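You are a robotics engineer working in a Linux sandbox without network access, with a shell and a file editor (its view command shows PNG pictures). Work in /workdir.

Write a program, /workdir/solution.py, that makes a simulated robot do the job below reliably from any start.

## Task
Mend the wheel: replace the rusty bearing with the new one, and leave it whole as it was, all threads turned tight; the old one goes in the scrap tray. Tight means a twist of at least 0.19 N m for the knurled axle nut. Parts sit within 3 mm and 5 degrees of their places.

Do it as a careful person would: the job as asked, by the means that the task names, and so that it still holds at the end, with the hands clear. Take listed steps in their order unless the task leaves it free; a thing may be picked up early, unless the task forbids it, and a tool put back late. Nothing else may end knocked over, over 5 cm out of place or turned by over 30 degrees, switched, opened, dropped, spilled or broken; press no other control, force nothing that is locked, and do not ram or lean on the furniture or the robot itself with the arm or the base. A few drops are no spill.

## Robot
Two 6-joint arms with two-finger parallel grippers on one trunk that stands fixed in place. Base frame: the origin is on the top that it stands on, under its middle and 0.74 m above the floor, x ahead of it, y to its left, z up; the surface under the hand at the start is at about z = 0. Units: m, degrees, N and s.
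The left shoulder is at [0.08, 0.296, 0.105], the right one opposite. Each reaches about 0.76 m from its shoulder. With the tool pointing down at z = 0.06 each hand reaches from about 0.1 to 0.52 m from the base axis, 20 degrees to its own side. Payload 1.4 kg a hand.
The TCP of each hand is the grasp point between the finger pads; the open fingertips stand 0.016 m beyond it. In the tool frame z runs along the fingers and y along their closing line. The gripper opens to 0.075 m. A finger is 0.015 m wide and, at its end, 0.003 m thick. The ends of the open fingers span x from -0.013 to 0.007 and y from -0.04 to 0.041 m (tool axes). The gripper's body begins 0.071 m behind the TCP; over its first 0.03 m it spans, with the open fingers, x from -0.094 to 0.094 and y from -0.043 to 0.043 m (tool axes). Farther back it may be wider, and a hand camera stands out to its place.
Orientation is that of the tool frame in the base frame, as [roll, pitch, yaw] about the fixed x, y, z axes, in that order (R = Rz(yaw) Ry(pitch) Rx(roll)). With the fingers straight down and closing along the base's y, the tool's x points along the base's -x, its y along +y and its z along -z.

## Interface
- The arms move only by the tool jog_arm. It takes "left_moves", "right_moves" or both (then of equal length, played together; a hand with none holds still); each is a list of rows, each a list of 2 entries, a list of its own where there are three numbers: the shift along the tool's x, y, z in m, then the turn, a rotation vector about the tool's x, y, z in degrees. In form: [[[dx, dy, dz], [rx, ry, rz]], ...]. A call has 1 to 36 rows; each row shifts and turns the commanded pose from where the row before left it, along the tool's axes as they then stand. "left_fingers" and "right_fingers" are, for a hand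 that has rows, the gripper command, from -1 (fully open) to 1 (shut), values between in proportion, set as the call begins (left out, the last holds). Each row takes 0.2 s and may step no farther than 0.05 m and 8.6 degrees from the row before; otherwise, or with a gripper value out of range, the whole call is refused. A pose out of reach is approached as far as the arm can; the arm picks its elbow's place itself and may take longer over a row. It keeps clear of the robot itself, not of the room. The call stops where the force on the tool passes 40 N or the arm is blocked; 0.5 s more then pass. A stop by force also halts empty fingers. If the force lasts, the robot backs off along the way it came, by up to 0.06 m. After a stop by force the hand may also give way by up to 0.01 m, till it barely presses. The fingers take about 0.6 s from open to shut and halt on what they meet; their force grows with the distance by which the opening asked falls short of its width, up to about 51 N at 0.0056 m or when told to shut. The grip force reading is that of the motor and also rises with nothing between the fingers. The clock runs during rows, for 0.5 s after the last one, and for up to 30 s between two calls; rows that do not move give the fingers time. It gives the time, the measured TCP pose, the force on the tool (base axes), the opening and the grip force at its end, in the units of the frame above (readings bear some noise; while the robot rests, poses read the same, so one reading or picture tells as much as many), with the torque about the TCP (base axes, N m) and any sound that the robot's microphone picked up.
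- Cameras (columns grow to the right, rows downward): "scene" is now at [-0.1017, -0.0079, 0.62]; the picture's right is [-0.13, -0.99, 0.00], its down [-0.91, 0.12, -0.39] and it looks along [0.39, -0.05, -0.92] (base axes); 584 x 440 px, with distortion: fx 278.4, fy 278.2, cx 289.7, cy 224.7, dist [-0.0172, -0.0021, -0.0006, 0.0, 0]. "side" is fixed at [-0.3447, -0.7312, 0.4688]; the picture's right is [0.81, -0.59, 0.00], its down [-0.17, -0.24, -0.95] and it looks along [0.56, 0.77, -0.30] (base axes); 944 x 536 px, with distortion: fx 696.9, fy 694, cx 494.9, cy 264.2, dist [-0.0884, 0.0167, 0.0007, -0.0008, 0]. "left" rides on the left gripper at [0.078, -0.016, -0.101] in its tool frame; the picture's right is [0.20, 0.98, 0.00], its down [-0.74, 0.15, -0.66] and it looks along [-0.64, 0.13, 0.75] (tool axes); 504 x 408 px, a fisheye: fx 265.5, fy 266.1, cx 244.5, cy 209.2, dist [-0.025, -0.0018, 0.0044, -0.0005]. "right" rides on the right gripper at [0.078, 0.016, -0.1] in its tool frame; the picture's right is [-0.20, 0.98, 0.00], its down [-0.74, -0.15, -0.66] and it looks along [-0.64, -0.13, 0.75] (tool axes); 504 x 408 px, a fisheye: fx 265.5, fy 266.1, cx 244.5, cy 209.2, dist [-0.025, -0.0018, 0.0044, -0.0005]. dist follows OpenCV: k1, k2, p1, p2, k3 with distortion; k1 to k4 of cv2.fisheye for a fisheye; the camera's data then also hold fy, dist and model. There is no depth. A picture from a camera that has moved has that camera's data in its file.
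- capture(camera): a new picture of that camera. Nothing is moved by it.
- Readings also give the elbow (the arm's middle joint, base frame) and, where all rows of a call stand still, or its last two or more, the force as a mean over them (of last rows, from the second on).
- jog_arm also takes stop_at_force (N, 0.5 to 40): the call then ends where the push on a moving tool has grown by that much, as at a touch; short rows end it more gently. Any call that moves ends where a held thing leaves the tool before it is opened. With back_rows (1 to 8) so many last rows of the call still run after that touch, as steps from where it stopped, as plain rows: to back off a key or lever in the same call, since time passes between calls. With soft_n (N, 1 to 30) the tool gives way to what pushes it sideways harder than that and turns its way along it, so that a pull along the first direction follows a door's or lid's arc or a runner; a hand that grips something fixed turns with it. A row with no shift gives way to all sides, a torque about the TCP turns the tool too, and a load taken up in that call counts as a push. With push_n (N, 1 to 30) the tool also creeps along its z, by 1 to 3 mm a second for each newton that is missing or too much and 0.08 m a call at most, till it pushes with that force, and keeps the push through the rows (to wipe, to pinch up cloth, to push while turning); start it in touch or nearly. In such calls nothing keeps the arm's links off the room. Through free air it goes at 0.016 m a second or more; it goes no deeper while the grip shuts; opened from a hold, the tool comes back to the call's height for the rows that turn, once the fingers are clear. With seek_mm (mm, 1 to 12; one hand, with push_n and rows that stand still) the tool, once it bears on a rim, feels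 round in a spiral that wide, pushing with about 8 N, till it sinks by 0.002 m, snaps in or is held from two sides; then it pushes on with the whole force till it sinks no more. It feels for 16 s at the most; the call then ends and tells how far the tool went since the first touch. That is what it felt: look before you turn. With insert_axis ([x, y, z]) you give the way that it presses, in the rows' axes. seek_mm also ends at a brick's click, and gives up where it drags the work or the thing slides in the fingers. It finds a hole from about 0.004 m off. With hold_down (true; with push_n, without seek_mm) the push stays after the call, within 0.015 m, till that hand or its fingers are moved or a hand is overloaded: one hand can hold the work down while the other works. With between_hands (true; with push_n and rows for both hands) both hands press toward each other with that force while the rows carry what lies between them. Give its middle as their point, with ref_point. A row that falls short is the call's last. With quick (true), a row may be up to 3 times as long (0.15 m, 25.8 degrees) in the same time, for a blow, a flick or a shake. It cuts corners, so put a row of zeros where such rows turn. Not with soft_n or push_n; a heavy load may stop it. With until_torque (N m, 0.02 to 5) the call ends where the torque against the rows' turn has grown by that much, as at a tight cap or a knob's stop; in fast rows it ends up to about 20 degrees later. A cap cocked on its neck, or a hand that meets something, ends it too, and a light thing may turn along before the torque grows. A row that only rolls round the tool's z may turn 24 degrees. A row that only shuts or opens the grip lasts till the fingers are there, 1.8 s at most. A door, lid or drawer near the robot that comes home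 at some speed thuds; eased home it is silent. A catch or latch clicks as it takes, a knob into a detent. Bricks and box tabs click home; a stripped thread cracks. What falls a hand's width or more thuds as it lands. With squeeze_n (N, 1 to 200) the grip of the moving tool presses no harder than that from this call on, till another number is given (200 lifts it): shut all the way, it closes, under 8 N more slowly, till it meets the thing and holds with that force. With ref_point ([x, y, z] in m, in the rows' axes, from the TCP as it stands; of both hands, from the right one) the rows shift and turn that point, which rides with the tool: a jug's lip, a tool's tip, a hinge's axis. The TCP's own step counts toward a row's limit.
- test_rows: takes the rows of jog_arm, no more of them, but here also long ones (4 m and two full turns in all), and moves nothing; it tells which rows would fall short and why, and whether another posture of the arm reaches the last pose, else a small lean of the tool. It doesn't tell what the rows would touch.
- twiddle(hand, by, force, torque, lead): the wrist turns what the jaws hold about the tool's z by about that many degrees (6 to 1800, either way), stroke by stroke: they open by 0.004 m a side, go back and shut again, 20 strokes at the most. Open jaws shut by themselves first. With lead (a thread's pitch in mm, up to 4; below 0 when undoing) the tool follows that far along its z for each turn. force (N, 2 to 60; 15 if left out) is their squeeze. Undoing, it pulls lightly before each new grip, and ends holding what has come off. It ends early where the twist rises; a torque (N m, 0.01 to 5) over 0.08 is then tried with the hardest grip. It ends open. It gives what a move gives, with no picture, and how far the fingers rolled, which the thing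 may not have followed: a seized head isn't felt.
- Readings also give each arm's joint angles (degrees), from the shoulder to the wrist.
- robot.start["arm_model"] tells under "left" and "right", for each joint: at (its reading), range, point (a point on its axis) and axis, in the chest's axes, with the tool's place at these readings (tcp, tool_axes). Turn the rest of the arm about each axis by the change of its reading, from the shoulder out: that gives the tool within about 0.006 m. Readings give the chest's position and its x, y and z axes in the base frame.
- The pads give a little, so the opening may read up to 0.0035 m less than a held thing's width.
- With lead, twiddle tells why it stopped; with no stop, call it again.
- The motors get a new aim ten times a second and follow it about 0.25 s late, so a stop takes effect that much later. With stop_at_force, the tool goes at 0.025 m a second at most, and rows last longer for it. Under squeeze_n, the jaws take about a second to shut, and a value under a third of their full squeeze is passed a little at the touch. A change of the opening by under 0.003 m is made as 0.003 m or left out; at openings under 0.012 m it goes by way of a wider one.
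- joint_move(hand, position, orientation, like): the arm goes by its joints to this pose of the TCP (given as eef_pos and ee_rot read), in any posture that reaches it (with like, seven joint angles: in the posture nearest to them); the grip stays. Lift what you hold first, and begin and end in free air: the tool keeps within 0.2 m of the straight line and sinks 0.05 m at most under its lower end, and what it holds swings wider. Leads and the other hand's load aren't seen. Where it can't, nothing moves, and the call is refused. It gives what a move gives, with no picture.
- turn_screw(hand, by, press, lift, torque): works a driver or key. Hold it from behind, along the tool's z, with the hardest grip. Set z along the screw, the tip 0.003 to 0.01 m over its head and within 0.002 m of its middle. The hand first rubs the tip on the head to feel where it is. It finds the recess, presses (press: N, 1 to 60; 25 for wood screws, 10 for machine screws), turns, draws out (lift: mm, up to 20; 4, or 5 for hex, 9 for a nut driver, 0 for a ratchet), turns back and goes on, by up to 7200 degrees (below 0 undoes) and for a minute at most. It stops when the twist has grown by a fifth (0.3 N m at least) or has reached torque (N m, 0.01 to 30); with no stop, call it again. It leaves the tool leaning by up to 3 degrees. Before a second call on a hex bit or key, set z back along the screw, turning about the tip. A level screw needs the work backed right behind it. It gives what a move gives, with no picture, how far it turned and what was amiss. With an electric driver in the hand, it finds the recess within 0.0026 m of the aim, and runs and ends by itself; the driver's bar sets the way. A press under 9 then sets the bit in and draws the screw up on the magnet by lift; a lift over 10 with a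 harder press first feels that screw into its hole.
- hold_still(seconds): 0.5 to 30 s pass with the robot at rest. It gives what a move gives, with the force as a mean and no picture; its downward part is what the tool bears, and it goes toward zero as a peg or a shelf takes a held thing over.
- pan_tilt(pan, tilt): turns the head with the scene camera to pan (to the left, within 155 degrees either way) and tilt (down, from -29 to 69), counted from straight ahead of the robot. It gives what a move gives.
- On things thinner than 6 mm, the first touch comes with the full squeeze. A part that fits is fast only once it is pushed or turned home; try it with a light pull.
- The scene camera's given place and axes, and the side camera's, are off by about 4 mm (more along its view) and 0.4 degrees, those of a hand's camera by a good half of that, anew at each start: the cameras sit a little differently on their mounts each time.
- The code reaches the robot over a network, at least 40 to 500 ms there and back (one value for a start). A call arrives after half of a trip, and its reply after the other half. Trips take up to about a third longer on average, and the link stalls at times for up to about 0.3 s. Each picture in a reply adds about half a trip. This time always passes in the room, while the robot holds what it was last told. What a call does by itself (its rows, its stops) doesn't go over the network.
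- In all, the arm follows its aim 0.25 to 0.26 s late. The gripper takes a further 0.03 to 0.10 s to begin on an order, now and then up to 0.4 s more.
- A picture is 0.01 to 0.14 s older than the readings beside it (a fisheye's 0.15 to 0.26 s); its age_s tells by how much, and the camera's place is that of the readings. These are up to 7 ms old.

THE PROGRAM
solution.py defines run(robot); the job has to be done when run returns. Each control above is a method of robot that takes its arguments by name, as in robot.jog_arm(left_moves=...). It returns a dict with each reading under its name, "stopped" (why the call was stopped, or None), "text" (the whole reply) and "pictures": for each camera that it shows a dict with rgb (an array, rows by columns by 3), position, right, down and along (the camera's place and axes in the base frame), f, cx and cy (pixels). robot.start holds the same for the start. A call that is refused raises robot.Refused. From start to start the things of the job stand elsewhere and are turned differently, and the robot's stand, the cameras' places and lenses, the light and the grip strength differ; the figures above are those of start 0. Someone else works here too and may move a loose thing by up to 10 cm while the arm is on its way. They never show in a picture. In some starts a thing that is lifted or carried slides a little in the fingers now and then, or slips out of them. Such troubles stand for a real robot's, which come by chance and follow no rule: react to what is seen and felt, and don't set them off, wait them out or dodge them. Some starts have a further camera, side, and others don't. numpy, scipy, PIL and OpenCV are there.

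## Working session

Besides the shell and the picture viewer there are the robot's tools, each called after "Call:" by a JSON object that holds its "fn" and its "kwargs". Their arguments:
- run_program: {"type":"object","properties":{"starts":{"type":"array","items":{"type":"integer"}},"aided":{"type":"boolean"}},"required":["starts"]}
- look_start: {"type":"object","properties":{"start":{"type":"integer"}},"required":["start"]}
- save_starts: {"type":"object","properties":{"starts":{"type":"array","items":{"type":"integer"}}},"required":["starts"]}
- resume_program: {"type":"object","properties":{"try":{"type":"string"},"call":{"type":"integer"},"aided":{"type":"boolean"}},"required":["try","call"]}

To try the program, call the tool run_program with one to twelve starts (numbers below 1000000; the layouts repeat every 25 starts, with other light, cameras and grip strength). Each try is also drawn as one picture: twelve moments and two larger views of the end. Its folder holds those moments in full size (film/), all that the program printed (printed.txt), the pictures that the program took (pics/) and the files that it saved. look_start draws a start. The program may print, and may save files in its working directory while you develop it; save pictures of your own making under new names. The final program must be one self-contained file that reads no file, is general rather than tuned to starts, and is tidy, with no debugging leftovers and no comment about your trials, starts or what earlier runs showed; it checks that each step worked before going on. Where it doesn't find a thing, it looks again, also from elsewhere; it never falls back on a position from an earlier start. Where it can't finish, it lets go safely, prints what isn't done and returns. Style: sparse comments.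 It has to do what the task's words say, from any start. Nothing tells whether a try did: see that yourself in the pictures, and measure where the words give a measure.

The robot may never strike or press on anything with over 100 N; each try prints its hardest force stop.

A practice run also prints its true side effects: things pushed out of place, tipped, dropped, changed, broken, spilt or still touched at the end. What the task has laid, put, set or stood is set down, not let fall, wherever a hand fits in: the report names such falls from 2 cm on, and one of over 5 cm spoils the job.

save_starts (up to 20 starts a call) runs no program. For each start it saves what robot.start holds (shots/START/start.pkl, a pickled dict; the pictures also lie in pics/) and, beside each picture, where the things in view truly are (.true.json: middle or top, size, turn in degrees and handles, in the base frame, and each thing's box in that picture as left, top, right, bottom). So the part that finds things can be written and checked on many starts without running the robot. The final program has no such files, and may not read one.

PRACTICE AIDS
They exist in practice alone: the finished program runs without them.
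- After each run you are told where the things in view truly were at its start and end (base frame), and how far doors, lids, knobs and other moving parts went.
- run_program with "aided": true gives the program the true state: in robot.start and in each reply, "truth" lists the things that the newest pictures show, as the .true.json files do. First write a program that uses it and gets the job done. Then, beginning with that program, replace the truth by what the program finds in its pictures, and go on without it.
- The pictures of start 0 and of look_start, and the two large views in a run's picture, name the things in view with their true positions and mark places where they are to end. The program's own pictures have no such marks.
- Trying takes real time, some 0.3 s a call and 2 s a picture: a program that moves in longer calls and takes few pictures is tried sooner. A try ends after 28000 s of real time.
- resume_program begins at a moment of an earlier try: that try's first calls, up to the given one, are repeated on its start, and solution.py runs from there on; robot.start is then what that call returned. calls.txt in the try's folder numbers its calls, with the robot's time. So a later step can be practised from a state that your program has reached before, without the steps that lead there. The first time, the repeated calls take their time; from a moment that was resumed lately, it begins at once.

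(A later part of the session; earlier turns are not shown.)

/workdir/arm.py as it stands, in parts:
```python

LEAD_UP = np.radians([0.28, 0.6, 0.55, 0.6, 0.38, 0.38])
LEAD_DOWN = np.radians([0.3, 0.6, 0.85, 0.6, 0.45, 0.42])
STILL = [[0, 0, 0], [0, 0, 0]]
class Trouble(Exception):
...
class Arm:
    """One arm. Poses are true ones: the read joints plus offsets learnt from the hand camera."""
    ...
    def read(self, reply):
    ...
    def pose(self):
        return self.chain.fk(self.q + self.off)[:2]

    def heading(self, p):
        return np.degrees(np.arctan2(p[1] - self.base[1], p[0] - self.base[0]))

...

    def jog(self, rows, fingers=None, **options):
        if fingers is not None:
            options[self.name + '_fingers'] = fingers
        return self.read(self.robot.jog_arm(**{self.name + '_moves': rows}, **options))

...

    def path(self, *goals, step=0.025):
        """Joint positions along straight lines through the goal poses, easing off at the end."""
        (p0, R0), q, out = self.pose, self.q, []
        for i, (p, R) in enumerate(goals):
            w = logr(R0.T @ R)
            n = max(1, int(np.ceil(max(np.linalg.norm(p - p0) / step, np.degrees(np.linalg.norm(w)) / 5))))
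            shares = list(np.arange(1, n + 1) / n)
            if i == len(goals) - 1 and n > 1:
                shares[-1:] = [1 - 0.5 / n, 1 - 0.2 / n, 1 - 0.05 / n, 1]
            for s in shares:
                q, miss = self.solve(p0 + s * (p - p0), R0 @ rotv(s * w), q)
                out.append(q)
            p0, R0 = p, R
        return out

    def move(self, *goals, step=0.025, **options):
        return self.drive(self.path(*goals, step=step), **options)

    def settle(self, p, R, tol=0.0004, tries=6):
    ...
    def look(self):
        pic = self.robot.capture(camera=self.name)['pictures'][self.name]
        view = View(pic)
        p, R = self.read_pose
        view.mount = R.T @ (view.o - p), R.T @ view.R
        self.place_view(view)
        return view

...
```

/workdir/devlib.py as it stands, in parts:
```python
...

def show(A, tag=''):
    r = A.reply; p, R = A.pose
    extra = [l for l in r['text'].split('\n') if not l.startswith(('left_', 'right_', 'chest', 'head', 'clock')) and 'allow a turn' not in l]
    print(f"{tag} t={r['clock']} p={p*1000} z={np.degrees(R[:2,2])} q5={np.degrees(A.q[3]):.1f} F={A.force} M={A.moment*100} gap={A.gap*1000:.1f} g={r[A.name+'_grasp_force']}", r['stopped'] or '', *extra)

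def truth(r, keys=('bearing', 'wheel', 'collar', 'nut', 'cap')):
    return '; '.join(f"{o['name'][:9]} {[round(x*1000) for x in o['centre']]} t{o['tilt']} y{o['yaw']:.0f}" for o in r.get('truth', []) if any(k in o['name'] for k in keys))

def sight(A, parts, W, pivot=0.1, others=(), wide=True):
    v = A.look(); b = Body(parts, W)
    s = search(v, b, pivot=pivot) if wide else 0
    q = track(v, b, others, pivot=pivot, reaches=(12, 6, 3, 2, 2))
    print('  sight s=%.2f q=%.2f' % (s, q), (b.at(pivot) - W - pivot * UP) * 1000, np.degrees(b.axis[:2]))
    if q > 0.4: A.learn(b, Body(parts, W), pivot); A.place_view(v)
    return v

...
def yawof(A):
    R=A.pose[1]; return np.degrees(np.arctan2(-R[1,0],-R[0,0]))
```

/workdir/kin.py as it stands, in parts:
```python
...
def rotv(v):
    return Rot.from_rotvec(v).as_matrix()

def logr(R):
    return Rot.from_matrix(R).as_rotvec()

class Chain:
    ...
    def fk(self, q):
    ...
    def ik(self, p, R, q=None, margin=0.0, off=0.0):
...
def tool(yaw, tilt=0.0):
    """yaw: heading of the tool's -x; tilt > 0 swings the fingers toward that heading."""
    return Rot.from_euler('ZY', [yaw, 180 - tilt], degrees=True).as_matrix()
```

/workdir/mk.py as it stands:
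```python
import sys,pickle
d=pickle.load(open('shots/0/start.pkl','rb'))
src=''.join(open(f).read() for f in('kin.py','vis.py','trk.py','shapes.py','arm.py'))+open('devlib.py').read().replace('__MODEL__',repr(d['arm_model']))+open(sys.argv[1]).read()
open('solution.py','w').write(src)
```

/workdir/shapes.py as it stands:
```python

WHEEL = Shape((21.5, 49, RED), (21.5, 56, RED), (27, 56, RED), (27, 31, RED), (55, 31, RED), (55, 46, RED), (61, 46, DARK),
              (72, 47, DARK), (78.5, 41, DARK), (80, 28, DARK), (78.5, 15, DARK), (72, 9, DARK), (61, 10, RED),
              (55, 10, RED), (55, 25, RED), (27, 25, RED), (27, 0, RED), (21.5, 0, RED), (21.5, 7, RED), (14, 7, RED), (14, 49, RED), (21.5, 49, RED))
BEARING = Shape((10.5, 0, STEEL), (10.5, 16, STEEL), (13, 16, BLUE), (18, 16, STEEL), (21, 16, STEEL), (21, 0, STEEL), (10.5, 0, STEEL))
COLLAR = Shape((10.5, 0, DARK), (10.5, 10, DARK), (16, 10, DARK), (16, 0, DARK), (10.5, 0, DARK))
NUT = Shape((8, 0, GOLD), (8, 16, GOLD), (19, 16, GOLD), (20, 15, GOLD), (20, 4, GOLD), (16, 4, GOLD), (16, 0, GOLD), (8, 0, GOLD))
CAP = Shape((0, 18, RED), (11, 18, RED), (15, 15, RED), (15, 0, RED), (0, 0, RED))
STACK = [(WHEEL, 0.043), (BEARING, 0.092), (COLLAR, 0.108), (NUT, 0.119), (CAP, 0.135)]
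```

Call:
{"fn": "run_program", "kwargs": {"starts": [0,1], "aided": true}}

```text
start 0: the program ran to its end; ended at 212 s after 112 calls; force stops 0; side effects: none; picture: runs/010_start0/film.png
truly, at the start (base frame, m): bearing middle [0.041, -0.127, 0.008], turned -161.0 degrees; sack truck wheel middle [0.165, 0.05, 0.071], turned -90.0 degrees; bearing middle [0.165, 0.05, 0.1], turned -90.0 degrees; spacer collar middle [0.165, 0.05, 0.113], turned -90.0 degrees; knurled axle nut middle [0.165, 0.05, 0.127], turned -90.0 degrees; hub cap middle [0.165, 0.05, 0.144], turned -90.0 degrees; scrap tray inside top [0.26, -0.22, 0.004], turned -90.0 degrees; leaflet middle [0.398, 0.096, 0.133], turned -91.0 degrees; scrap tray middle [0.26, -0.22, 0.018], turned -90.0 degrees; deadbolt middle [0.665, -0.01, 0.01], turned -11.0 degrees
truly, at the end (base frame, m): bearing middle [0.041, -0.127, 0.008], turned -161.0 degrees; sack truck wheel middle [0.165, 0.05, 0.071], turned -90.0 degrees; bearing middle [0.165, 0.05, 0.1], turned -90.0 degrees; spacer collar middle [0.165, 0.05, 0.113], turned -90.0 degrees; knurled axle nut middle [0.165, 0.05, 0.127], turned -90.0 degrees; hub cap middle [0.165, 0.05, 0.144], turned -90.0 degrees; scrap tray inside top [0.26, -0.22, 0.004], turned -90.0 degrees; scrap tray middle [0.26, -0.22, 0.018], turned -90.0 degrees; leaflet middle [0.398, 0.096, 0.133], turned -91.0 degrees
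2.8] head pan, tilt: [-7.7, 66.8]
    centre [-0.04, -0.12, -0.13, -0.06, 0.03, -0.04] half [0.43, 0.68, 0.93, 0.67, 0.63, 0.46] sd [0.09, 0.11, 0.13, 0.14, 0.12, 0.11]
left [250. 300. 170.] t 93.7 after jm [0.47, -0.28, -0.64, 2.91, 0.74, 0.65] [10.6  0.  -3.5] head pan, tilt: [-7.7, 66.8]
    centre [-0.17, -0.1, -0.19, 0.07, -0.08, -0.12] half [0.48, 0.66, 0.98, 0.74, 0.61, 0.51] sd [0.18, 0.1, 0.12, 0.14, 0.12, 0.22]
right [ 250. -260.  170.] t 107.1 after jm [0.49, -0.37, 1.05, -1.16, 0.78, 0.38] [-1.1  0.1  3.4] head pan, tilt: [-7.7, 66.8]
    centre [-0.07, -0.07, -0.14, -0.01, -0.14, -0.04] half [0.43, 0.57, 0.93, 0.66, 0.74, 0.47] sd [0.13, 0.09, 0.09, 0.09, 0.1, 0.17]
right [ 200. -170.  210.] t 120.4 after jm [0.59, -0.39, -0.97, 0.96, 0.15, -0.67] [ 2.4  0.8 -5.1] head pan, tilt: [-7.7, 66.8]
    centre [0.1, -0.05, -0.12, -0.06, 0.01, 0.05] half [0.37, 0.54, 0.98, 0.72, 0.73, 0.49] sd [0.23, 0.12, 0.14, 0.1, 0.18, 0.16]
right [ 200. -170.  210.] t 133.4 after jm [0.76, 0.34, -0.99, 0.8, 1.07, 1.0] [ 0.4  0.1 -3.1] head pan, tilt: [-7.7, 66.8]
    centre [-0.12, -0.03, -0.08, -0.06, -0.13, -0.11] half [0.45, 0.53, 0.93, 0.72, 0.8, 0.61] sd [0.23, 0.15, 0.21, 0.15, 0.22, 0.19]
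right [165. -50. 210.] t 146.6 after jm [0.39, 0.53, -1.34, -0.18, 1.21, 1.11] [-2.9 -4.7 -4.3] head pan, tilt: [-7.7, 66.8]
    centre [-0.03, -0.01, -0.14, -0.01, -0.12, -0.05] half [0.41, 0.79, 0.93, 0.68, 0.82, 0.52] sd [0.08, 0.11, 0.16, 0.13, 0.1, 0.07]
right [ 200. -160.  160.] t 159.9 after jm [-0.44, 0.52, 0.83, 1.55, 0.32, 0.45] [4.8 7.9 3.7] head pan, tilt: [-7.7, 66.8]
    centre [-0.15, -0.27, 0.06, -0.07, -0.18, -0.01] half [0.48, 0.77, 0.96, 0.6, 0.76, 0.58] sd [0.08, 0.15, 0.16, 0.11, 0.1, 0.07]
right [ 200. -160.  160.] t 173.2 after jm [0.5, -0.88, 0.91, 0.61, 0.92, -5.51] [-1.2  4.9  0. ] head pan, tilt: [-7.7, 66.8]
    centre [0.08, -0.1, -0.1, -0.01, 0.01, 0.04] half [0.44, 0.72, 0.9, 0.58, 0.73, 0.48] sd [0.15, 0.06, 0.15, 0.14, 0.1, 0.12]
right [ 220. -300.   60.] t 186.7 after jm [-0.5, -0.9, 0.87, -1.69, 0.3, 3.2] [-3.1 -0.2  2.2] head pan, tilt: [-7.7, 66.8]
    centre [-0.24, -0.11, -0.2, 0.09, -0.1, -0.23] half [0.36, 0.66, 0.93, 0.61, 0.76, 0.41] sd [0.13, 0.11, 0.1, 0.05, 0.14, 0.18]
right [ 250. -300.  170.] t 199.9 after jm [0.66, -0.14, -0.77, 3.0, 0.96, 0.74] [10.4 -0.1 -3.6] head pan, tilt: [-7.7, 66.8]
    centre [-0.08, -0.05, -0.21, 0.05, -0.04, -0.05] half [0.45, 0.64, 0.95, 0.69, 0.73, 0.61] sd [0.09, 0.08, 0.07, 0.07, 0.06, 0.15]

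start 1: the program ran to its end; ended at 208 s after 112 calls; force stops 0; side effects: none; picture: runs/010_start1/film.png
truly, at the start (base frame, m): bearing middle [0.114, -0.097, 0.008], turned 160.0 degrees; sack truck wheel middle [0.165, 0.05, 0.071], turned -90.0 degrees; bearing middle [0.165, 0.05, 0.1], turned -90.0 degrees; spacer collar middle [0.165, 0.05, 0.113], turned -90.0 degrees; knurled axle nut middle [0.165, 0.05, 0.127], turned -90.0 degrees; hub cap middle [0.165, 0.05, 0.144], turned -90.0 degrees; scrap tray inside top [0.26, -0.22, 0.004], turned -90.0 degrees; scrap tray middle [0.26, -0.22, 0.018], turned -90.0 degrees; leaflet middle [0.448, 0.114, 0.133], turned -80.0 degrees; deadbolt middle [0.665, -0.01, 0.01], turned -11.0 degrees
truly, at the end (base frame, m): bearing middle [0.114, -0.097, 0.008], turned 160.0 degrees; sack truck wheel middle [0.165, 0.05, 0.071], turned -90.0 degrees; bearing middle [0.165, 0.05, 0.1], turned -90.0 degrees; spacer collar middle [0.165, 0.05, 0.113], turned -90.0 degrees; knurled axle nut middle [0.165, 0.05, 0.127], turned -90.0 degrees; hub cap middle [0.165, 0.05, 0.144], turned -90.0 degrees; scrap tray inside top [0.26, -0.22, 0.004], turned -90.0 degrees; scrap tray middle [0.26, -0.22, 0.018], turned -90.0 degrees; leaflet middle [0.448, 0.114, 0.133], turned -80.0 degrees
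9] head pan, tilt: [-24.7, 64.0]
    centre [-0.15, 0.06, -0.28, 0.06, 0.02, -0.18] half [0.41, 0.72, 0.9, 0.72, 0.72, 0.51] sd [0.15, 0.12, 0.05, 0.09, 0.07, 0.17]
left [250. 300. 170.] t 91.7 after jm [0.3, -0.28, -0.69, 3.17, 0.73, 0.59] [11.5 -0.6 -3.7] head pan, tilt: [-24.7, 64.0]
    centre [-0.03, -0.07, -0.24, 0.02, 0.01, -0.0] half [0.49, 0.59, 0.87, 0.72, 0.82, 0.58] sd [0.13, 0.14, 0.11, 0.12, 0.07, 0.21]
right [ 250. -260.  170.] t 104.8 after jm [0.67, -0.52, 1.2, -1.96, 0.9, -0.24] [-3.8 -0.2  3.7] head pan, tilt: [-24.7, 64.0]
    centre [0.11, -0.2, -0.07, 0.01, 0.04, 0.18] half [0.37, 0.71, 0.91, 0.69, 0.67, 0.64] sd [0.19, 0.05, 0.04, 0.06, 0.16, 0.21]
right [ 200. -170.  210.] t 118.1 after jm [0.67, -0.57, -0.79, 0.95, 0.41, -0.77] [ 2.6  1.7 -4.8] head pan, tilt: [-24.7, 64.0]
    centre [-0.06, -0.1, -0.26, 0.02, -0.07, -0.08] half [0.62, 0.56, 0.9, 0.83, 0.86, 0.87] sd [0.05, 0.08, 0.05, 0.07, 0.07, 0.05]
right [ 200. -170.  210.] t 130.8 after jm [0.49, 0.57, -1.21, 0.91, 0.75, 0.92] [ 0.  -0.2 -3.4] head pan, tilt: [-24.7, 64.0]
    centre [-0.04, -0.04, -0.14, -0.11, -0.09, -0.06] half [0.54, 0.56, 0.88, 0.7, 0.79, 0.79] sd [0.16, 0.16, 0.08, 0.06, 0.2, 0.16]
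right [165. -50. 210.] t 143.7 after jm [0.42, 0.79, -1.51, -0.17, 1.09, 1.06] [-2.8 -5.7 -4. ] head pan, tilt: [-24.7, 64.0]
    centre [-0.01, -0.11, -0.12, -0.09, -0.01, -0.09] half [0.35, 0.88, 0.89, 0.72, 0.74, 0.69] sd [0.1, 0.08, 0.06, 0.11, 0.07, 0.08]
right [ 200. -160.  160.] t 156.6 after jm [-0.43, 0.51, 0.69, 1.6, 0.42, 0.37] [4.4 7.9 3.1] head pan, tilt: [-24.7, 64.0]
    centre [-0.02, -0.2, -0.13, 0.14, -0.02, -0.05] half [0.47, 0.85, 0.9, 0.65, 0.72, 0.71] sd [0.15, 0.08, 0.07, 0.07, 0.14, 0.11]
right [ 200. -160.  160.] t 169.7 after jm [0.6, -0.78, 0.77, 0.8, 1.05, -5.7] [-1.3  5.  -0.4] head pan, tilt: [-24.7, 64.0]
    centre [0.07, -0.11, -0.12, 0.01, 0.02, 0.03] half [0.31, 0.8, 0.88, 0.62, 0.66, 0.59] sd [0.1, 0.15, 0.22, 0.16, 0.04, 0.12]
right [ 220. -300.   60.] t 183.0 after jm [-0.59, 0.46, 0.78, -1.64, 0.18, 3.41] [-2.4 -0.5  5.1] head pan, tilt: [-24.7, 64.0]
    centre [-0.06, 0.03, -0.21, 0.07, 0.02, -0.06] half [0.43, 0.62, 0.79, 0.68, 0.69, 0.66] sd [0.11, 0.16, 0.15, 0.18, 0.1, 0.14]
right [ 250. -300.  170.] t 196.0 after jm [0.55, -0.38, -0.73, 3.0, 0.83, 0.64] [10.8  0.  -4.2] head pan, tilt: [-24.7, 64.0]
    centre [-0.2, -0.14, -0.0, -0.1, -0.11, -0.16] half [0.47, 0.78, 1.0, 0.76, 0.74, 0.58] sd [0.06, 0.11, 0.13, 0.08, 0.07, 0.09]
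```

```bash
cd /workdir && grep -h -i "stop" runs/006_start0/printed.txt | cut -c1-500 | head; cp arm.py arm_old.py; python3 - <<'EOF'
s=open('arm.py').read()
a=s.index('LEAD_UP = '); b=s.index('STILL =')
s=s[:a]+'''LEAD_UP = np.radians([0.35, 0.6, 0.72, 0.66, 0.56, 0.46])
LEAD_DOWN = np.radians([0.43, 0.74, 1.0, 0.66, 0.64, 0.54])
'''+s[b:]
a=s.index('    def jog('); b=s.index('    def path(')
s=s[:a]+'''    def anchor(self):
        """Makes the commanded pose a known one."""
        p, R = self.read_pose
        angles = Rot.from_matrix(R).as_euler('xyz', degrees=True)
        self.aim = self.q.copy()
        self.read(self.robot.joint_move(hand=self.name, position=p.tolist(), orientation=angles.tolist()))

    def jog(self, rows, fingers=None, **options):
        if fingers is not None:
            options[self.name + '_fingers'] = fingers
        reply = self.read(self.robot.jog_arm(**{self.name + '_moves': rows}, **options))
        if reply['stopped'] or 'out of reach' in reply['text']:
            self.aim = self.q.copy()
            raise Trouble(reply['stopped'] or reply['text'][-400:])
        return reply

    def drive(self, path, rest=2, lead=1.0, **options):
        """Follows joint positions, each aim leading by the joint's friction."""
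        rows, last = [], self.q.copy()
        p0, R0 = self.chain.fk(self.aim)[:2]
        for q in path:
            step = q - last
            moving = np.abs(step) > np.radians(0.025)
            last = np.where(moving, q, last)
            self.aim = np.where(moving, q + lead * np.where(step > 0, LEAD_UP, -LEAD_DOWN), self.aim)
            self.aim = np.clip(self.aim, *(self.chain.lim + [0.003, -0.003]).T)
            p, R = self.chain.fk(self.aim)[:2]
            rows.append([(R0.T @ (p - p0)).tolist(), np.degrees(logr(R0.T @ R)).tolist()])
            p0, R0 = p, R
        rows += [STILL] * rest
        for i in range(0, len(rows), 36):
            reply = self.jog(rows[i:i + 36], **options)
        return reply

'''+s[b:]
open('arm.py','w').write(s)
EOF
cat > e9.py <<'EOF'
def run(robot):
    L=Arm(robot,'left',robot.start['arm_model']['left']); L.anchor()
    W=np.array([0.165,0.05,0]); az=L.heading(W)
    def tr(keys=('knurl',)): 
        t=robot.capture(camera='side'); print('   ',truth(t,keys))
    L.move((np.array([0.25,0.26,0.17]),tool(-10,10)),(np.array([0.2,0.17,0.21]),tool(az,20)),(W+[0,0,0.21],tool(az,20))); show(L)
    sight(L,STACK,W)
    L.move((W+[0,0,0.18],tool(az,6))); show(L)
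    sight(L,STACK,W); print(np.degrees(L.off))
    R=tool(az,0)
    L.move((W+[0,0,0.155],R),step=0.006); show(L)
    sight(L,STACK,W)
    L.settle(W+[0,0,0.155],R,tol=0.0007); show(L)
    L.jog([STILL]*4,fingers=1); show(L,'grip')
    L.move((W+[0,0,0.17],R),(W+[0,0.01,0.19],tool(az,10)),step=0.006); show(L)
    P=np.array([0.23,0.22,0]); R1=tool(L.heading(P))
    L.move((P+[0,0,0.17],tool(az,5)),(P+[0,0,0.04],R1)); show(L)
    for z in (0.028,0.024,0.02,0.017): L.move((P+[0,0,z],R1),step=0.004); show(L,'down %g'%z)
    L.jog([STILL]*4,fingers=-1); show(L,'open')
    L.move((P+[0,0,0.06],R1)); show(L); L.look()
    L.move((P+[0,0,0.17],tool(az,5)),(W+[0,0,0.172],tool(az,3))); show(L)
    sight(L,STACK[:-1],W)
    L.move((W+[0,0,0.139],R),step=0.01); L.settle(W+[0,0,0.139],R,tol=0.0007); show(L)
    sight(L,STACK[:-1],W)
    z=0.139
    for k in range(14):
        L.move((W+[0,0,z],tool(az-60))); show(L,'at')
        L.jog([STILL]*4,fingers=1); show(L,'grip')
        L.move((W+[0,0,z+0.001],tool(az+60))); show(L,'turn %.1f'%(yawof(L)-az)); z0=L.pose[0][2]
        L.move((W+[0,0,z+0.006],tool(az+60))); show(L,'pull'); tr()
        if L.pose[0][2]-z0>0.003: break
        L.move((W+[0,0,z+0.001],tool(az+60)))
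        L.jog([STILL]*3,fingers=-0.4); show(L,'open')
        z+=0.0005
    print('STATE',np.degrees(L.off).tolist(),np.degrees(L.aim).tolist())
EOF
python3 mk.py e9.py
```

```text
twiddle t=98.2 p=[182.6  39.  139.5] z=[ 2.8 -2.7] q5=76.5 F=[-0.1  2.  -1. ] M=[-5. -4.  7.] gap=74.9 g=0.1 it turns too hard, or the strokes slip, at about 0.58 N m fingers rolled: -15.0 strokes: 2 stopped: it turns too hard, or the strokes slip, at about 0.58 N m
twiddle t=103.2 p=[184.4  35.9 139.1] z=[ 3.4 -3.4] q5=75.6 F=[ 1.2  2.  -1.3] M=[-7. -1.  4.] gap=0.0 g=10.7 the jaws are shut, and hold nothing fingers rolled: 0.0 strokes: 0 stopped: the jaws are shut, and hold nothing
```

Call:
{"fn": "run_program", "kwargs": {"starts": [0], "aided": true}}

```text
start 0: the program ran to its end; ended at 310 s after 126 calls; force stops 0; side effects: none; picture: runs/011_start0/film.png
truly, at the start (base frame, m): bearing middle [0.041, -0.127, 0.008], turned -161.0 degrees; sack truck wheel middle [0.165, 0.05, 0.071], turned -90.0 degrees; bearing middle [0.165, 0.05, 0.1], turned -90.0 degrees; spacer collar middle [0.165, 0.05, 0.113], turned -90.0 degrees; knurled axle nut middle [0.165, 0.05, 0.127], turned -90.0 degrees; hub cap middle [0.165, 0.05, 0.144], turned -90.0 degrees; scrap tray inside top [0.26, -0.22, 0.004], turned -90.0 degrees; leaflet middle [0.398, 0.096, 0.133], turned -91.0 degrees; scrap tray middle [0.26, -0.22, 0.018], turned -90.0 degrees; deadbolt middle [0.665, -0.01, 0.01], turned -11.0 degrees
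truly, at the end (base frame, m): bearing middle [0.041, -0.127, 0.008], turned -161.0 degrees; sack truck wheel middle [0.165, 0.05, 0.071], turned -90.0 degrees; bearing middle [0.165, 0.05, 0.1], turned -90.0 degrees; spacer collar middle [0.165, 0.05, 0.113], turned -90.0 degrees; knurled axle nut middle [0.165, 0.05, 0.134], turned 143.0 degrees; hub cap middle [0.228, 0.219, 0.009], turned -48.0 degrees; scrap tray inside top [0.26, -0.22, 0.004], turned -90.0 degrees; scrap tray middle [0.26, -0.22, 0.018], turned -90.0 degrees; leaflet middle [0.398, 0.096, 0.133], turned -91.0 degrees; deadbolt middle [0.665, -0.01, 0.01], turned -11.0 degrees
3 g=0.0 
grip t=243.5 p=[166.   50.9 140.8] z=[0.  0.2] q5=79.6 F=[ 3.9 -4.3  2.4] M=[14. 33. 10.] gap=39.1 g=50.9 
turn 59.2 t=250.2 p=[166.1  52.7 139.6] z=[-0.5  0.1] q5=79.4 F=[ 2.8 -3.4  1.6] M=[-52.  18. -10.] gap=39.1 g=51.0 
pull t=251.4 p=[165.   53.6 139.9] z=[-0.5  0.6] q5=79.9 F=[-3.7  9.3 -6. ] M=[-55.   3.  -7.] gap=39.1 g=50.7 
    knurled a [165, 50, 132] t0 y145
open t=254.2 p=[165.5  51.9 141.8] z=[-0.2  0.2] q5=80.0 F=[ 1.9 -0.1 -3.2] M=[-7.  5. -5.] gap=52.3 g=0.1 
at t=260.6 p=[163.9  50.5 140.3] z=[-0.3  0.1] q5=79.5 F=[ 3.  -5.2  3.1] M=[ 8. -2.  4.] gap=52.3 g=0.2 
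grip t=262.2 p=[164.8  49.9 140.2] z=[-0.2  0. ] q5=79.4 F=[ 2.6 -6.9  2.3] M=[11. -3.  9.] gap=39.1 g=50.2 
turn 59.0 t=268.8 p=[167.6  53.  139. ] z=[0.1 0.4] q5=79.4 F=[ 2.4 -4.5  0.7] M=[-49.  20. -12.] gap=39.1 g=51.0 
pull t=270.1 p=[165.5  53.3 139.9] z=[-0.2  0.8] q5=79.9 F=[-2.2  7.  -9.3] M=[-58.  17. -13.] gap=39.1 g=50.6 
    knurled a [165, 50, 133] t0 y-96
open t=272.9 p=[164.   51.4 141.3] z=[-0.7  0.2] q5=79.9 F=[ 0.2  0.1 -3. ] M=[-7. -8. -6.] gap=52.3 g=0.0 
at t=279.3 p=[165.8  50.7 140.7] z=[-0.2  0.3] q5=79.7 F=[ 2.9 -5.8  3. ] M=[ 4. 10.  7.] gap=52.3 g=0.1 
grip t=280.9 p=[166.1  50.6 140.7] z=[-0.1  0.2] q5=79.7 F=[ 3.8 -6.1  2.1] M=[14. 19.  6.] gap=39.1 g=51.0 
turn 58.8 t=287.6 p=[167.   53.  139.4] z=[-0.3  0.7] q5=79.8 F=[ 2.1 -1.9  0.5] M=[-70.   8. -11.] gap=39.1 g=50.4 
pull t=288.8 p=[164.8  53.4 140.2] z=[-0.6  0.9] q5=80.3 F=[ -3.1   6.7 -12.1] M=[-49.  15.  -3.] gap=39.1 g=50.7 
    knurled a [165, 50, 133] t0 y23
open t=291.6 p=[166.9  50.5 144.9] z=[-0.1  0.2] q5=80.6 F=[ 0.4 -0.5 -1.8] M=[-6.  2. -7.] gap=52.3 g=0.0 
at t=298.1 p=[165.3  51.2 142.3] z=[-0.3  0.1] q5=80.0 F=[ 2.6 -5.7  2.8] M=[ 7. -2.  4.] gap=52.3 g=0.0 
grip t=299.7 p=[165.7  50.9 142.3] z=[-0.2 -0.1] q5=79.8 F=[ 3.5 -6.6  2.3] M=[31. 15.  9.] gap=39.1 g=51.0 
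turn 58.8 t=306.3 p=[166.6  53.1 141.3] z=[-0.2  0.6] q5=80.1 F=[ 3.5 -2.7  0.1] M=[-69.  15. -10.] gap=39.1 g=50.9 
pull t=307.5 p=[164.2  53.7 142.3] z=[-0.4  0.9] q5=80.6 F=[-0.9  6.3 -7.5] M=[-60.  19.  -5.] gap=39.1 g=50.6 
    knurled a [165, 50, 134] t0 y143
open t=310.3 p=[163.6  52.6 143.8] z=[-0.3  0.3] q5=80.4 F=[ 1.1  0.6 -3.4] M=[ 1. -9. -5.] gap=52.3 g=0.1 
STATE [1.2461951056285958, 0.19121323431328463, 0.1808495950002541, -0.21312734885109594, 2.290455835904427, -0.7165950672271736] [58.94398558928016, 4.30539305120039, 93.06540884906133, 81.39325529039752, 87.0696706553734, 53.77684134025185]
```

```bash
cd /workdir; cut -c1-200 runs/011_start0/printed.txt | head -100
```

```text
 t=6.7 p=[165.9  50.5 210.7] z=[  7.6 -17.8] q5=74.4 F=[-1.7  4.7 -4.6] M=[ 4.  5. -2.] gap=74.9 g=0.0 
  sight s=0.66 q=0.81 [-8.4  6.9 -5.9] [ 2.9 -1.1]
 t=9.6 p=[164.2  49.8 180.6] z=[ 2.2 -5.6] q5=82.6 F=[-3.5  5.7 -4.9] M=[-5. -9. -5.] gap=74.9 g=0.0 
  sight s=0.78 q=0.81 [-0.4  0.9  0.1] [ 0.3 -0.1]
[ 1.4  0.5 -0.1  0.3  2.3 -0.4]
 t=12.8 p=[164.2  52.1 156.1] z=[-0.1 -0. ] q5=83.0 F=[-1.  -0.5  2.4] M=[ 2. -3.  5.] gap=74.9 g=0.2 
  sight s=0.82 q=0.79 [-0.7  0.5  0.2] [ 0.  -0.2]
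 t=20.8 p=[165.3  48.9 156.9] z=[ 0.1 -0.5] q5=82.9 F=[-2.1  6.6 -4.3] M=[ 6. -2. -7.] gap=74.9 g=0.1 
grip t=22.6 p=[167.2  49.5 157. ] z=[ 0.4 -0.4] q5=83.0 F=[-2.6  5.3  0.2] M=[-5. -3. -4.] gap=28.8 g=51.2 
 t=25.6 p=[164.   59.5 188.6] z=[ 3.5 -9. ] q5=81.1 F=[-0.6 -4.1  2.9] M=[10. -2.  8.] gap=28.8 g=51.4  heard: pop
 t=30.5 p=[230.6 219.2  38.7] z=[ 0.2 -0.1] q5=55.3 F=[-0.5 -2.   3.1] M=[-4.  7. -7.] gap=28.8 g=50.7 
down 0.028 t=32.7 p=[230.1 220.   26.9] z=[ 0.1 -0.1] q5=52.4 F=[-0.5 -1.   2.8] M=[-2.  7. -2.] gap=28.8 g=50.9 
down 0.024 t=33.9 p=[229.5 219.9  23.3] z=[0.2 0.2] q5=51.5 F=[1.1 1.3 3.4] M=[-5. 10. -6.] gap=28.8 g=51.5 
down 0.02 t=35.1 p=[230.6 219.7  19.4] z=[0. 0.] q5=50.5 F=[-0.1 -0.7  2.2] M=[8. 4. 5.] gap=28.8 g=51.2 
down 0.017 t=36.4 p=[230.7 219.6  19.1] z=[0. 0.] q5=50.4 F=[ 1.1 -0.8  6.5] M=[16.  6.  4.] gap=28.8 g=51.0 
open t=38.2 p=[229.4 219.8  15.8] z=[-0.3 -0. ] q5=49.8 F=[-0.6 -1.9  2.8] M=[14. -2.  0.] gap=74.9 g=0.1 
 t=40.2 p=[230.2 221.6  60.6] z=[-0.2  0.4] q5=61.2 F=[ 0.   0.1 -3.8] M=[-7. -4.  0.] gap=74.9 g=0.0 
 t=45.4 p=[165.2  50.4 172.9] z=[ 1.1 -2.8] q5=84.2 F=[-1.3  6.9 -5.3] M=[-4.  6. -6.] gap=74.9 g=0.0 
  sight s=0.83 q=0.77 [-0.5 -0.5 -0.3] [ 0.3 -0.4]
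 t=49.7 p=[165.3  50.5 139.3] z=[-0.   0.1] q5=79.5 F=[ 2.1 -5.1  3.1] M=[-4.  3. -4.] gap=74.9 g=0.0 
  sight s=0.72 q=0.70 [-0.3  0.5  0.3] [ 0.1 -0.4]
at t=54.5 p=[164.3  49.1 137.6] z=[0.  0.2] q5=78.9 F=[ 2.9 -5.6  2.5] M=[3. 6. 4.] gap=74.9 g=0.0 
grip t=56.3 p=[164.6  49.1 137.5] z=[0.  0.2] q5=78.9 F=[ 3.7 -4.2  2.4] M=[ 5. 11. 13.] gap=38.9 g=50.9 
turn 58.9 t=63.0 p=[167.6  51.8 136.3] z=[0.1 0.2] q5=78.6 F=[ 3.1 -0.2  0. ] M=[-64.   4. -14.] gap=38.9 g=50.7 
pull t=64.2 p=[166.4  52.9 136.9] z=[0.1 0.5] q5=78.9 F=[-0.7  6.  -6.5] M=[-56.   9. -10.] gap=38.9 g=50.8 
    knurled a [165, 50, 127] t0 y30
open t=66.8 p=[163.9  50.9 137.2] z=[-0.2  0.3] q5=79.0 F=[ 0.9  1.  -3.4] M=[-1. -5. -4.] gap=53.0 g=0.0 
at t=73.3 p=[165.   49.7 138. ] z=[-0.4  0. ] q5=79.0 F=[ 2.2 -5.9  3.3] M=[ 9. -1.  5.] gap=53.0 g=0.0 
grip t=74.9 p=[164.9  49.8 138. ] z=[-0.4  0. ] q5=79.0 F=[ 3.9 -5.4  2.6] M=[16. 12.  6.] gap=38.9 g=50.9 
turn 59.5 t=81.5 p=[167.8  52.8 137.3] z=[0.3 0.7] q5=79.1 F=[ 3.8 -5.5  2.6] M=[-15.  19. -12.] gap=38.9 g=50.4 
pull t=82.7 p=[165.6  52.9 138. ] z=[0.  0.9] q5=79.6 F=[-2.1  4.6 -9.1] M=[-27.  13.  -7.] gap=38.9 g=50.6 
    knurled a [165, 50, 128] t0 y150
open t=85.5 p=[165.3  50.6 140.2] z=[ 0.  -0.1] q5=79.2 F=[ 0.6  1.3 -3.6] M=[ 6. -1. -2.] gap=52.8 g=0.1 
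at t=92.0 p=[166.8  48.5 138.5] z=[-0.1  0.1] q5=79.1 F=[ 2.7 -5.6  2.8] M=[3. 6. 4.] gap=52.8 g=0.0 
grip t=93.6 p=[165.4  49.7 138.2] z=[-0.4  0.3] q5=79.3 F=[ 1.7 -6.4  2.7] M=[21. 28.  8.] gap=39.1 g=51.0 
turn 58.6 t=100.2 p=[167.9  52.6 137.4] z=[0.1 0.7] q5=79.3 F=[ 3.1 -1.9  0.8] M=[-72.   5. -11.] gap=38.9 g=51.0 
pull t=101.4 p=[166.2  53.  138. ] z=[-0.1  1. ] q5=79.7 F=[ -1.9   5.2 -11.8] M=[-18.  13. -11.] gap=38.9 g=50.6 
    knurled a [165, 50, 128] t0 y-90
open t=104.2 p=[165.5  49.8 140. ] z=[-0.2  0.1] q5=79.4 F=[ 1.5  0.4 -3.8] M=[ 9. -5. -5.] gap=53.0 g=0.1 
at t=110.7 p=[166.8  50.  138.3] z=[0.  0.4] q5=79.2 F=[ 3.1 -5.3  1.4] M=[5. 0. 5.] gap=53.0 g=0.0 
grip t=112.3 p=[166.1  50.8 138.3] z=[-0.1  0.1] q5=79.0 F=[ 3.1 -3.6  2.4] M=[23. 33. 12.] gap=38.9 g=51.1 
turn 58.6 t=118.9 p=[167.   52.8 137.3] z=[-0.5  0.4] q5=79.2 F=[ 2.4 -2.5  1. ] M=[-63.   7.  -6.] gap=38.9 g=50.7 
pull t=120.2 p=[164.8  53.7 137.9] z=[-0.5  0.8] q5=79.6 F=[-1.2  5.1 -7.5] M=[-55.  13.  -8.] gap=38.9 g=50.5 
    knurled a [165, 50, 129] t0 y29
open t=123.0 p=[163.   56.6 141.9] z=[-0.5  1.2] q5=80.8 F=[ 1.6  1.1 -3. ] M=[-10.   2.  -6.] gap=53.0 g=0.1 
at t=129.5 p=[165.4  50.2 139.1] z=[-0.5  0.1] q5=79.3 F=[ 2.  -4.2  3. ] M=[8. 0. 4.] gap=53.0 g=0.2 
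grip t=131.1 p=[165.2  50.3 139.1] z=[-0.5  0.1] q5=79.3 F=[ 3.8 -4.6  3.6] M=[8. 9. 8.] gap=38.9 g=50.6 
turn 58.4 t=137.7 p=[167.5  52.9 137.9] z=[0.1 0.6] q5=79.2 F=[ 2.7 -3.1  0. ] M=[-62.   9.  -7.] gap=38.9 g=51.2 
pull t=138.9 p=[165.5  53.5 138.6] z=[-0.2  0.8] q5=79.7 F=[-1.2  3.9 -9. ] M=[-57.  14.  -8.] gap=38.9 g=50.5 
    knurled a [165, 50, 129] t0 y149
open t=141.8 p=[164.9  51.5 141.7] z=[-0.1  0.1] q5=79.8 F=[ 1.8  0.1 -3.2] M=[ -1. -12.  -6.] gap=53.0 g=0.0 
at t=148.3 p=[165.   50.7 139.8] z=[-0.4  0.2] q5=79.5 F=[ 4.  -5.6  2.7] M=[ 8. -2.  6.] gap=53.0 g=0.1 
grip t=149.9 p=[165.3  50.5 139.7] z=[-0.4  0.1] q5=79.4 F=[ 3.  -6.7  3.7] M=[29. 11. 11.] gap=39.1 g=51.1 
turn 58.5 t=156.5 p=[167.   53.  138.7] z=[0.2 0.6] q5=79.4 F=[ 2.9 -3.2 -0.6] M=[-66.   8. -11.] gap=39.1 g=51.0 
pull t=157.7 p=[164.7  53.1 139.3] z=[-0.1  0.9] q5=79.9 F=[ -2.5   6.7 -11.1] M=[-55.  11.  -9.] gap=39.1 g=50.8 
    knurled a [165, 50, 130] t0 y-92
open t=160.5 p=[165.9  50.9 141. ] z=[-0.2 -0.2] q5=79.4 F=[-1.4 -0.7 -3.8] M=[ 6. -4. -3.] gap=52.1 g=0.0 
at t=167.0 p=[165.9  51.3 140.7] z=[0.  0.1] q5=79.5 F=[ 3.4 -4.8  2.7] M=[3. 7. 3.] gap=52.1 g=0.1 
grip t=168.6 p=[166.3  51.2 140.5] z=[ 0.1 -0.1] q5=79.2 F=[ 2.2 -7.7  3.8] M=[32. 14.  9.] gap=39.1 g=51.3 
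turn 58.9 t=175.2 p=[165.9  52.9 139. ] z=[-0.5  0.2] q5=79.4 F=[ 4.9 -3.4  0.8] M=[-52.  17. -11.] gap=39.1 g=51.0 
pull t=176.4 p=[164.8  53.7 139.6] z=[-0.6  0.8] q5=80.1 F=[-3.1  9.  -6.2] M=[-61.   0.  -9.] gap=39.1 g=50.4 
    knurled a [165, 50, 130] t0 y28
open t=179.3 p=[165.8  52.1 142.1] z=[0.1 0. ] q5=79.7 F=[ 1.4 -0.1 -3.7] M=[ 3.  9. -6.] gap=52.1 g=0.1 
at t=185.7 p=[165.5  51.1 140.1] z=[-0.4  0.2] q5=79.6 F=[ 3.  -6.3  3.1] M=[ 7. -5.  2.] gap=52.1 g=0.0 
grip t=187.3 p=[165.8  50.9 140. ] z=[-0.3  0.1] q5=79.5 F=[ 3.3 -6.6  3.5] M=[ 7. 10.  8.] gap=39.1 g=51.1 
turn 58.4 t=193.9 p=[166.6  52.9 139.2] z=[-0.3  0.6] q5=79.7 F=[ 1.3 -2.9  0.2] M=[-69.   8. -10.] gap=39.1 g=50.5 
pull t=195.2 p=[164.3  53.4 139.7] z=[-0.6  1. ] q5=80.2 F=[-1.9  5.4 -9.2] M=[-55.  18.  -5.] gap=39.1 g=50.8 
    knurled a [165, 50, 131] t0 y147
open t=198.0 p=[164.9  51.5 142.4] z=[-0.1 -0.2] q5=79.7 F=[ 1.1  0.  -3.6] M=[ 6. -2. -3.] gap=52.1 g=0.1 
at t=204.4 p=[165.5  50.9 139.8] z=[-0.   0.2] q5=79.3 F=[ 3.  -4.8  3.1] M=[2. 8. 9.] gap=52.1 g=0.1 
grip t=206.0 p=[165.8  50.8 139.7] z=[0.  0.1] q5=79.2 F=[ 2.8 -5.2  3.2] M=[ 5. 12.  9.] gap=39.1 g=51.0 
turn 59.0 t=212.7 p=[166.5  52.9 138.3] z=[-0.4  0.3] q5=79.2 F=[ 3.3 -3.9  1.2] M=[-51.   8.  -8.] gap=39.1 g=51.2 
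pull t=213.9 p=[165.3  53.4 139. ] z=[-0.3  0.7] q5=79.7 F=[-1.3  4.7 -8. ] M=[-53.  13.  -6.] gap=39.1 g=51.0 
    knurled a [165, 50, 131] t0 y-93
open t=216.7 p=[165.4  51.3 143.3] z=[-0.1  0.2] q5=80.3 F=[ 1.5  0.1 -2.5] M=[  0. -12.  -9.] gap=52.3 g=0.0 
at t=223.2 p=[165.6  51.3 140.4] z=[-0.2  0.1] q5=79.5 F=[ 3.4 -5.8  2.4] M=[ 1. -5.  5.] gap=52.3 g=0.1 
grip t=224.8 p=[165.7  51.2 140.5] z=[-0.2  0.1] q5=79.5 F=[ 3.9 -5.   2.9] M=[12. 20. 12.] gap=39.1 g=51.1 
turn 58.8 t=231.4 p=[166.3  53.2 139.2] z=[-0.2  0.5] q5=79.6 F=[ 2.4 -2.5  0.2] M=[-68.  11.  -6.] gap=39.1 g=51.3 
pull t=232.6 p=[164.2  53.6 139.9] z=[-0.5  0.8] q5=80.1 F=[-2.3  6.7 -8.6] M=[-57.  17.  -7.] gap=39.1 g=51.0 
    knurled a [165, 50, 132] t0 y26
open t=235.4 p=[164.2  51.9 140.8] z=[-0.3  0.3] q5=79.8 F=[ 0.8  0.5 -4.3] M=[-7. -9. -6.] gap=52.3 g=0.0 
at t=241.9 p=[166.7  50.3 141. ] z=[0.  0.2] q5=79.7 F=[ 2.8 -5.1  2. ] M=[2. 5. 4.] gap=52.3 g=0.0 
grip t=243.5 p=[166.   50.9 140.8] z=[0.  0.2] q5=79.6 F=[ 3.9 -4.3  2.4] M=[14. 33. 10.] gap=39.1 g=50.9 
turn 59.2 t=250.2 p=[166.1  52.7 139.6] z=[-0.5  0.1] q5=79.4 F=[ 2.8 -3.4  1.6] M=[-52.  18. -10.] gap=39.1 g=51.0 
pull t=251.4 p=[165.   53.6 139.9] z=[-0.5  0.6] q5=79.9 F=[-3.7  9.3 -6. ] M=[-55.   3.  -7.] gap=39.1 g=50.7 
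    knurled a [165, 50, 132] t0 y145
open t=254.2 p=[165.5  51.9 141.8] z=[-0.2  0.2] q5=80.0 F=[ 1.9 -0.1 -3.2] M=[-7.  5. -5.] gap=52.3 g=0.1 
at t=260.6 p=[163.9  50.5 140.3] z=[-0.3  0.1] q5=79.5 F=[ 3.  -5.2  3.1] M=[ 8. -2.  4.] gap=52.3 g=0.2 
grip t=262.2 p=[164.8  49.9 140.2] z=[-0.2  0. ] q5=79.4 F=[ 2.6 -6.9  2.3] M=[11. -3.  9.] gap=39.1 g=50.2 
turn 59.0 t=268.8 p=[167.6  53.  139. ] z=[0.1 0.4] q5=79.4 F=[ 2.4 -4.5  0.7] M=[-49.  20. -12.] gap=39.1 g=51.0 
pull t=270.1 p=[165.5  53.3 139.9] z=[-0.2  0.8] q5=79.9 F=[-2.2  7.  -9.3] M=[-58.  17. -13.] gap=39.1 g=50.6 
    knurled a [165, 50, 133] t0 y-96
open t=272.9 p=[164.   51.4 141.3] z=[-0.7  0.2] q5=79.9 F=[ 0.2  0.1 -3. ] M=[-7. -8. -6.] gap=52.3 g=0.0 
at t=279.3 p=[165.8  50.7 140.7] z=[-0.2  0.3] q5=79.7 F=[ 2.9 -5.8  3. ] M=[ 4. 10.  7.] gap=52.3 g=0.1 
grip t=280.9 p=[166.1  50.6 140.7] z=[-0.1  0.2] q5=79.7 F=[ 3.8 -6.1  2.1] M=[14. 19.  6.] gap=39.1 g=51.0 
turn 58.8 t=287.6 p=[167.   53.  139.4] z=[-0.3  0.7] q5=79.8 F=[ 2.1 -1.9  0.5] M=[-70.   8. -11.] gap=39.1 g=50.4 
pull t=288.8 p=[164.8  53.4 140.2] z=[-0.6  0.9] q5=80.3 F=[ -3.1   6.7 -12.1] M=[-49.  15.  -3.] gap=39.1 g=50.7 
    knurled a [165, 50, 133] t0 y23
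open t=291.6 p=[166.9  50.5 144.9] z=[-0.1  0.2] q5=80.6 F=[ 0.4 -0.5 -1.8] M=[-6.  2. -7.] gap=52.3 g=0.0 
at t=298.1 p=[165.3  51.2 142.3] z=[-0.3  0.1] q5=80.0 F=[ 2.6 -5.7  2.8] M=[ 7. -2.  4.] gap=52.3 g=0.0 
```

```bash
cd /workdir && grep -n . runs/011_start0/calls.txt | sed -n 25,42p | cut -c1-160; python3 - <<'EOF'
s=open('/workdir/devlib.py').read()
s=s.replace('''print(f"{tag} t={r['clock']} ''','''print(f"{tag} t={r['clock']}/{time.time()-T0:.0f} ''').replace("def show(","T0=time.time()\ndef show(")
open('/workdir/devlib.py','w').write(s)
s=open('/workdir/arm.py').read()
s=s.replace('''    def path(''','''    def roll(self, angle, wait=0, pace=22.0, **options):
        """Turns the commanded pose about the tool's own axis."""
        n = int(np.ceil(abs(angle) / pace))
        p, R = self.chain.fk(self.aim)[:2]
        for i in range(n):
            R = R @ rotv([0, 0, np.radians(angle / n)])
            self.aim = self.chain.ik(p, R, self.aim, margin=-20)[0]
        return self.jog([STILL] * wait + [[[0, 0, 0], [0, 0, angle / n]]] * n, **options)

    def path(''')
open('/workdir/arm.py','w').write(s)
EOF
cat > e10.py <<'EOF'
def run(robot):
    L=Arm(robot,'left',robot.start['arm_model']['left']); L.anchor()
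    W=np.array([0.165,0.05,0]); az=L.heading(W)
    def tr(keys=('knurl',)): 
        t=robot.capture(camera='side'); print('   ',truth(t,keys))
    def state(tag): print('STATE',tag,np.degrees(L.off).tolist(),np.degrees(L.aim).tolist())
    def park(P,h,tilt=0):
        P=np.array([*P,0]); a=L.heading(P); R1=tool(a,tilt)
        p,R=L.pose
        L.move((np.r_[P[:2],p[2]],tool(a,max(tilt,10))),(P+[0,0,h+0.015],R1),step=0.035); show(L,'over')
        L.move((P+[0,0,h-0.003],R1),step=0.005); show(L,'down')
        L.jog([STILL]*2,fingers=-1); show(L,'open')
        L.move((P+[0,0,h+0.05],R1)); L.look()
        L.move((P+[0,0,0.18],tool(a,8)),(W+[0,0,0.18],tool(az,6)),step=0.04); show(L,'back')
    L.move((np.array([0.25,0.26,0.17]),tool(-10,10)),(np.array([0.2,0.17,0.21]),tool(az,20)),(W+[0,0,0.21],tool(az,20))); show(L)
    sight(L,STACK,W)
    L.move((W+[0,0,0.18],tool(az,6))); show(L)
    sight(L,STACK,W); print(np.degrees(L.off))
    R=tool(az,0)
    L.move((W+[0,0,0.155],R),step=0.006); show(L)
    L.jog([STILL]*4,fingers=1); show(L,'grip')
    L.move((W+[0,0,0.17],R),(W+[0,0.0,0.18],tool(az,5)),step=0.006); show(L)
    park((0.27,0.25),0.02)
    sight(L,STACK[:-1],W)
    z=0.139
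    L.move((W+[0,0,z],tool(az-95)),step=0.02); show(L,'at'); print(np.degrees(L.q))
    for k in range(22):
        L.roll(-190,wait=3,fingers=1); show(L,'turn %.1f'%(yawof(L)-az)); z0=L.pose[0][2]
        if k==0: print(np.degrees(L.q))
        if k>7:
            L.move((W+[0,0,z+0.007],tool(az+95))); show(L,'pull'); tr()
            if L.pose[0][2]-z0>0.003: break
        z+=0.0008
        L.move((W+[0,0,z],tool(az+95)),rest=0,lead=0,fingers=-0.6)
        L.roll(190); show(L,'at')
        if k in(0,4): tr()
    state('nut free')
    L.move((W+[0,0,0.172],tool(az+95)),step=0.006); show(L,'lift'); L.look(); tr()
    L.move((W+[0,0,0.185],tool(az,8)))
    park((0.27,0.32),z-0.119-0.0008*k)
    for parts,zg,foot,P,tilt,top in ((STACK[:3],0.1255,0.108,(0.27,0.39),0,0.17),(STACK[:2],0.117,0.092,(0.18,0.2),0,0.173),(STACK[:1],0.094,0.043,(0.2,0.52),15,0.205)):
        sight(L,parts,W)
        R=tool(az,tilt)
        L.move((W+[0,0,0.17],R),(W+[0,0,zg+0.01],R),step=0.015); sight(L,parts,W)
        L.move((W+[0,0,zg],R),step=0.005); L.settle(W+[0,0,zg],R,tol=0.0008,tries=3); show(L,'at')
        L.jog([STILL]*4,fingers=1); show(L,'grip'); L.look()
        state('gripped')
        for zz in (zg+0.01,zg+0.03,top):
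            L.move((W+[0,0,zz],R),step=0.008); show(L,'lift')
        L.look(); tr(('bearing', 'wheel', 'collar', 'nut', 'cap'))
        park(P,zg-foot,tilt)
    L.look(); robot.capture(camera='scene'); tr(('bearing', 'wheel', 'collar', 'nut', 'cap'))
    state('end')
EOF
python3 mk.py e10.py
```

```text
25:25 45.5 s capture
26:26 48.4 s jog_arm
27:27 49.7 s jog_arm
28:28 49.8 s capture
29:29 54.5 s jog_arm
30:30 56.3 s jog_arm
31:31 63.0 s jog_arm
32:32 64.2 s jog_arm
33:33 64.3 s capture
34:34 65.6 s jog_arm
35:35 66.8 s jog_arm
36:36 73.3 s jog_arm
37:37 74.9 s jog_arm
38:38 81.5 s jog_arm
39:39 82.7 s jog_arm
40:40 82.8 s capture
41:41 84.1 s jog_arm
42:42 85.5 s jog_arm
```

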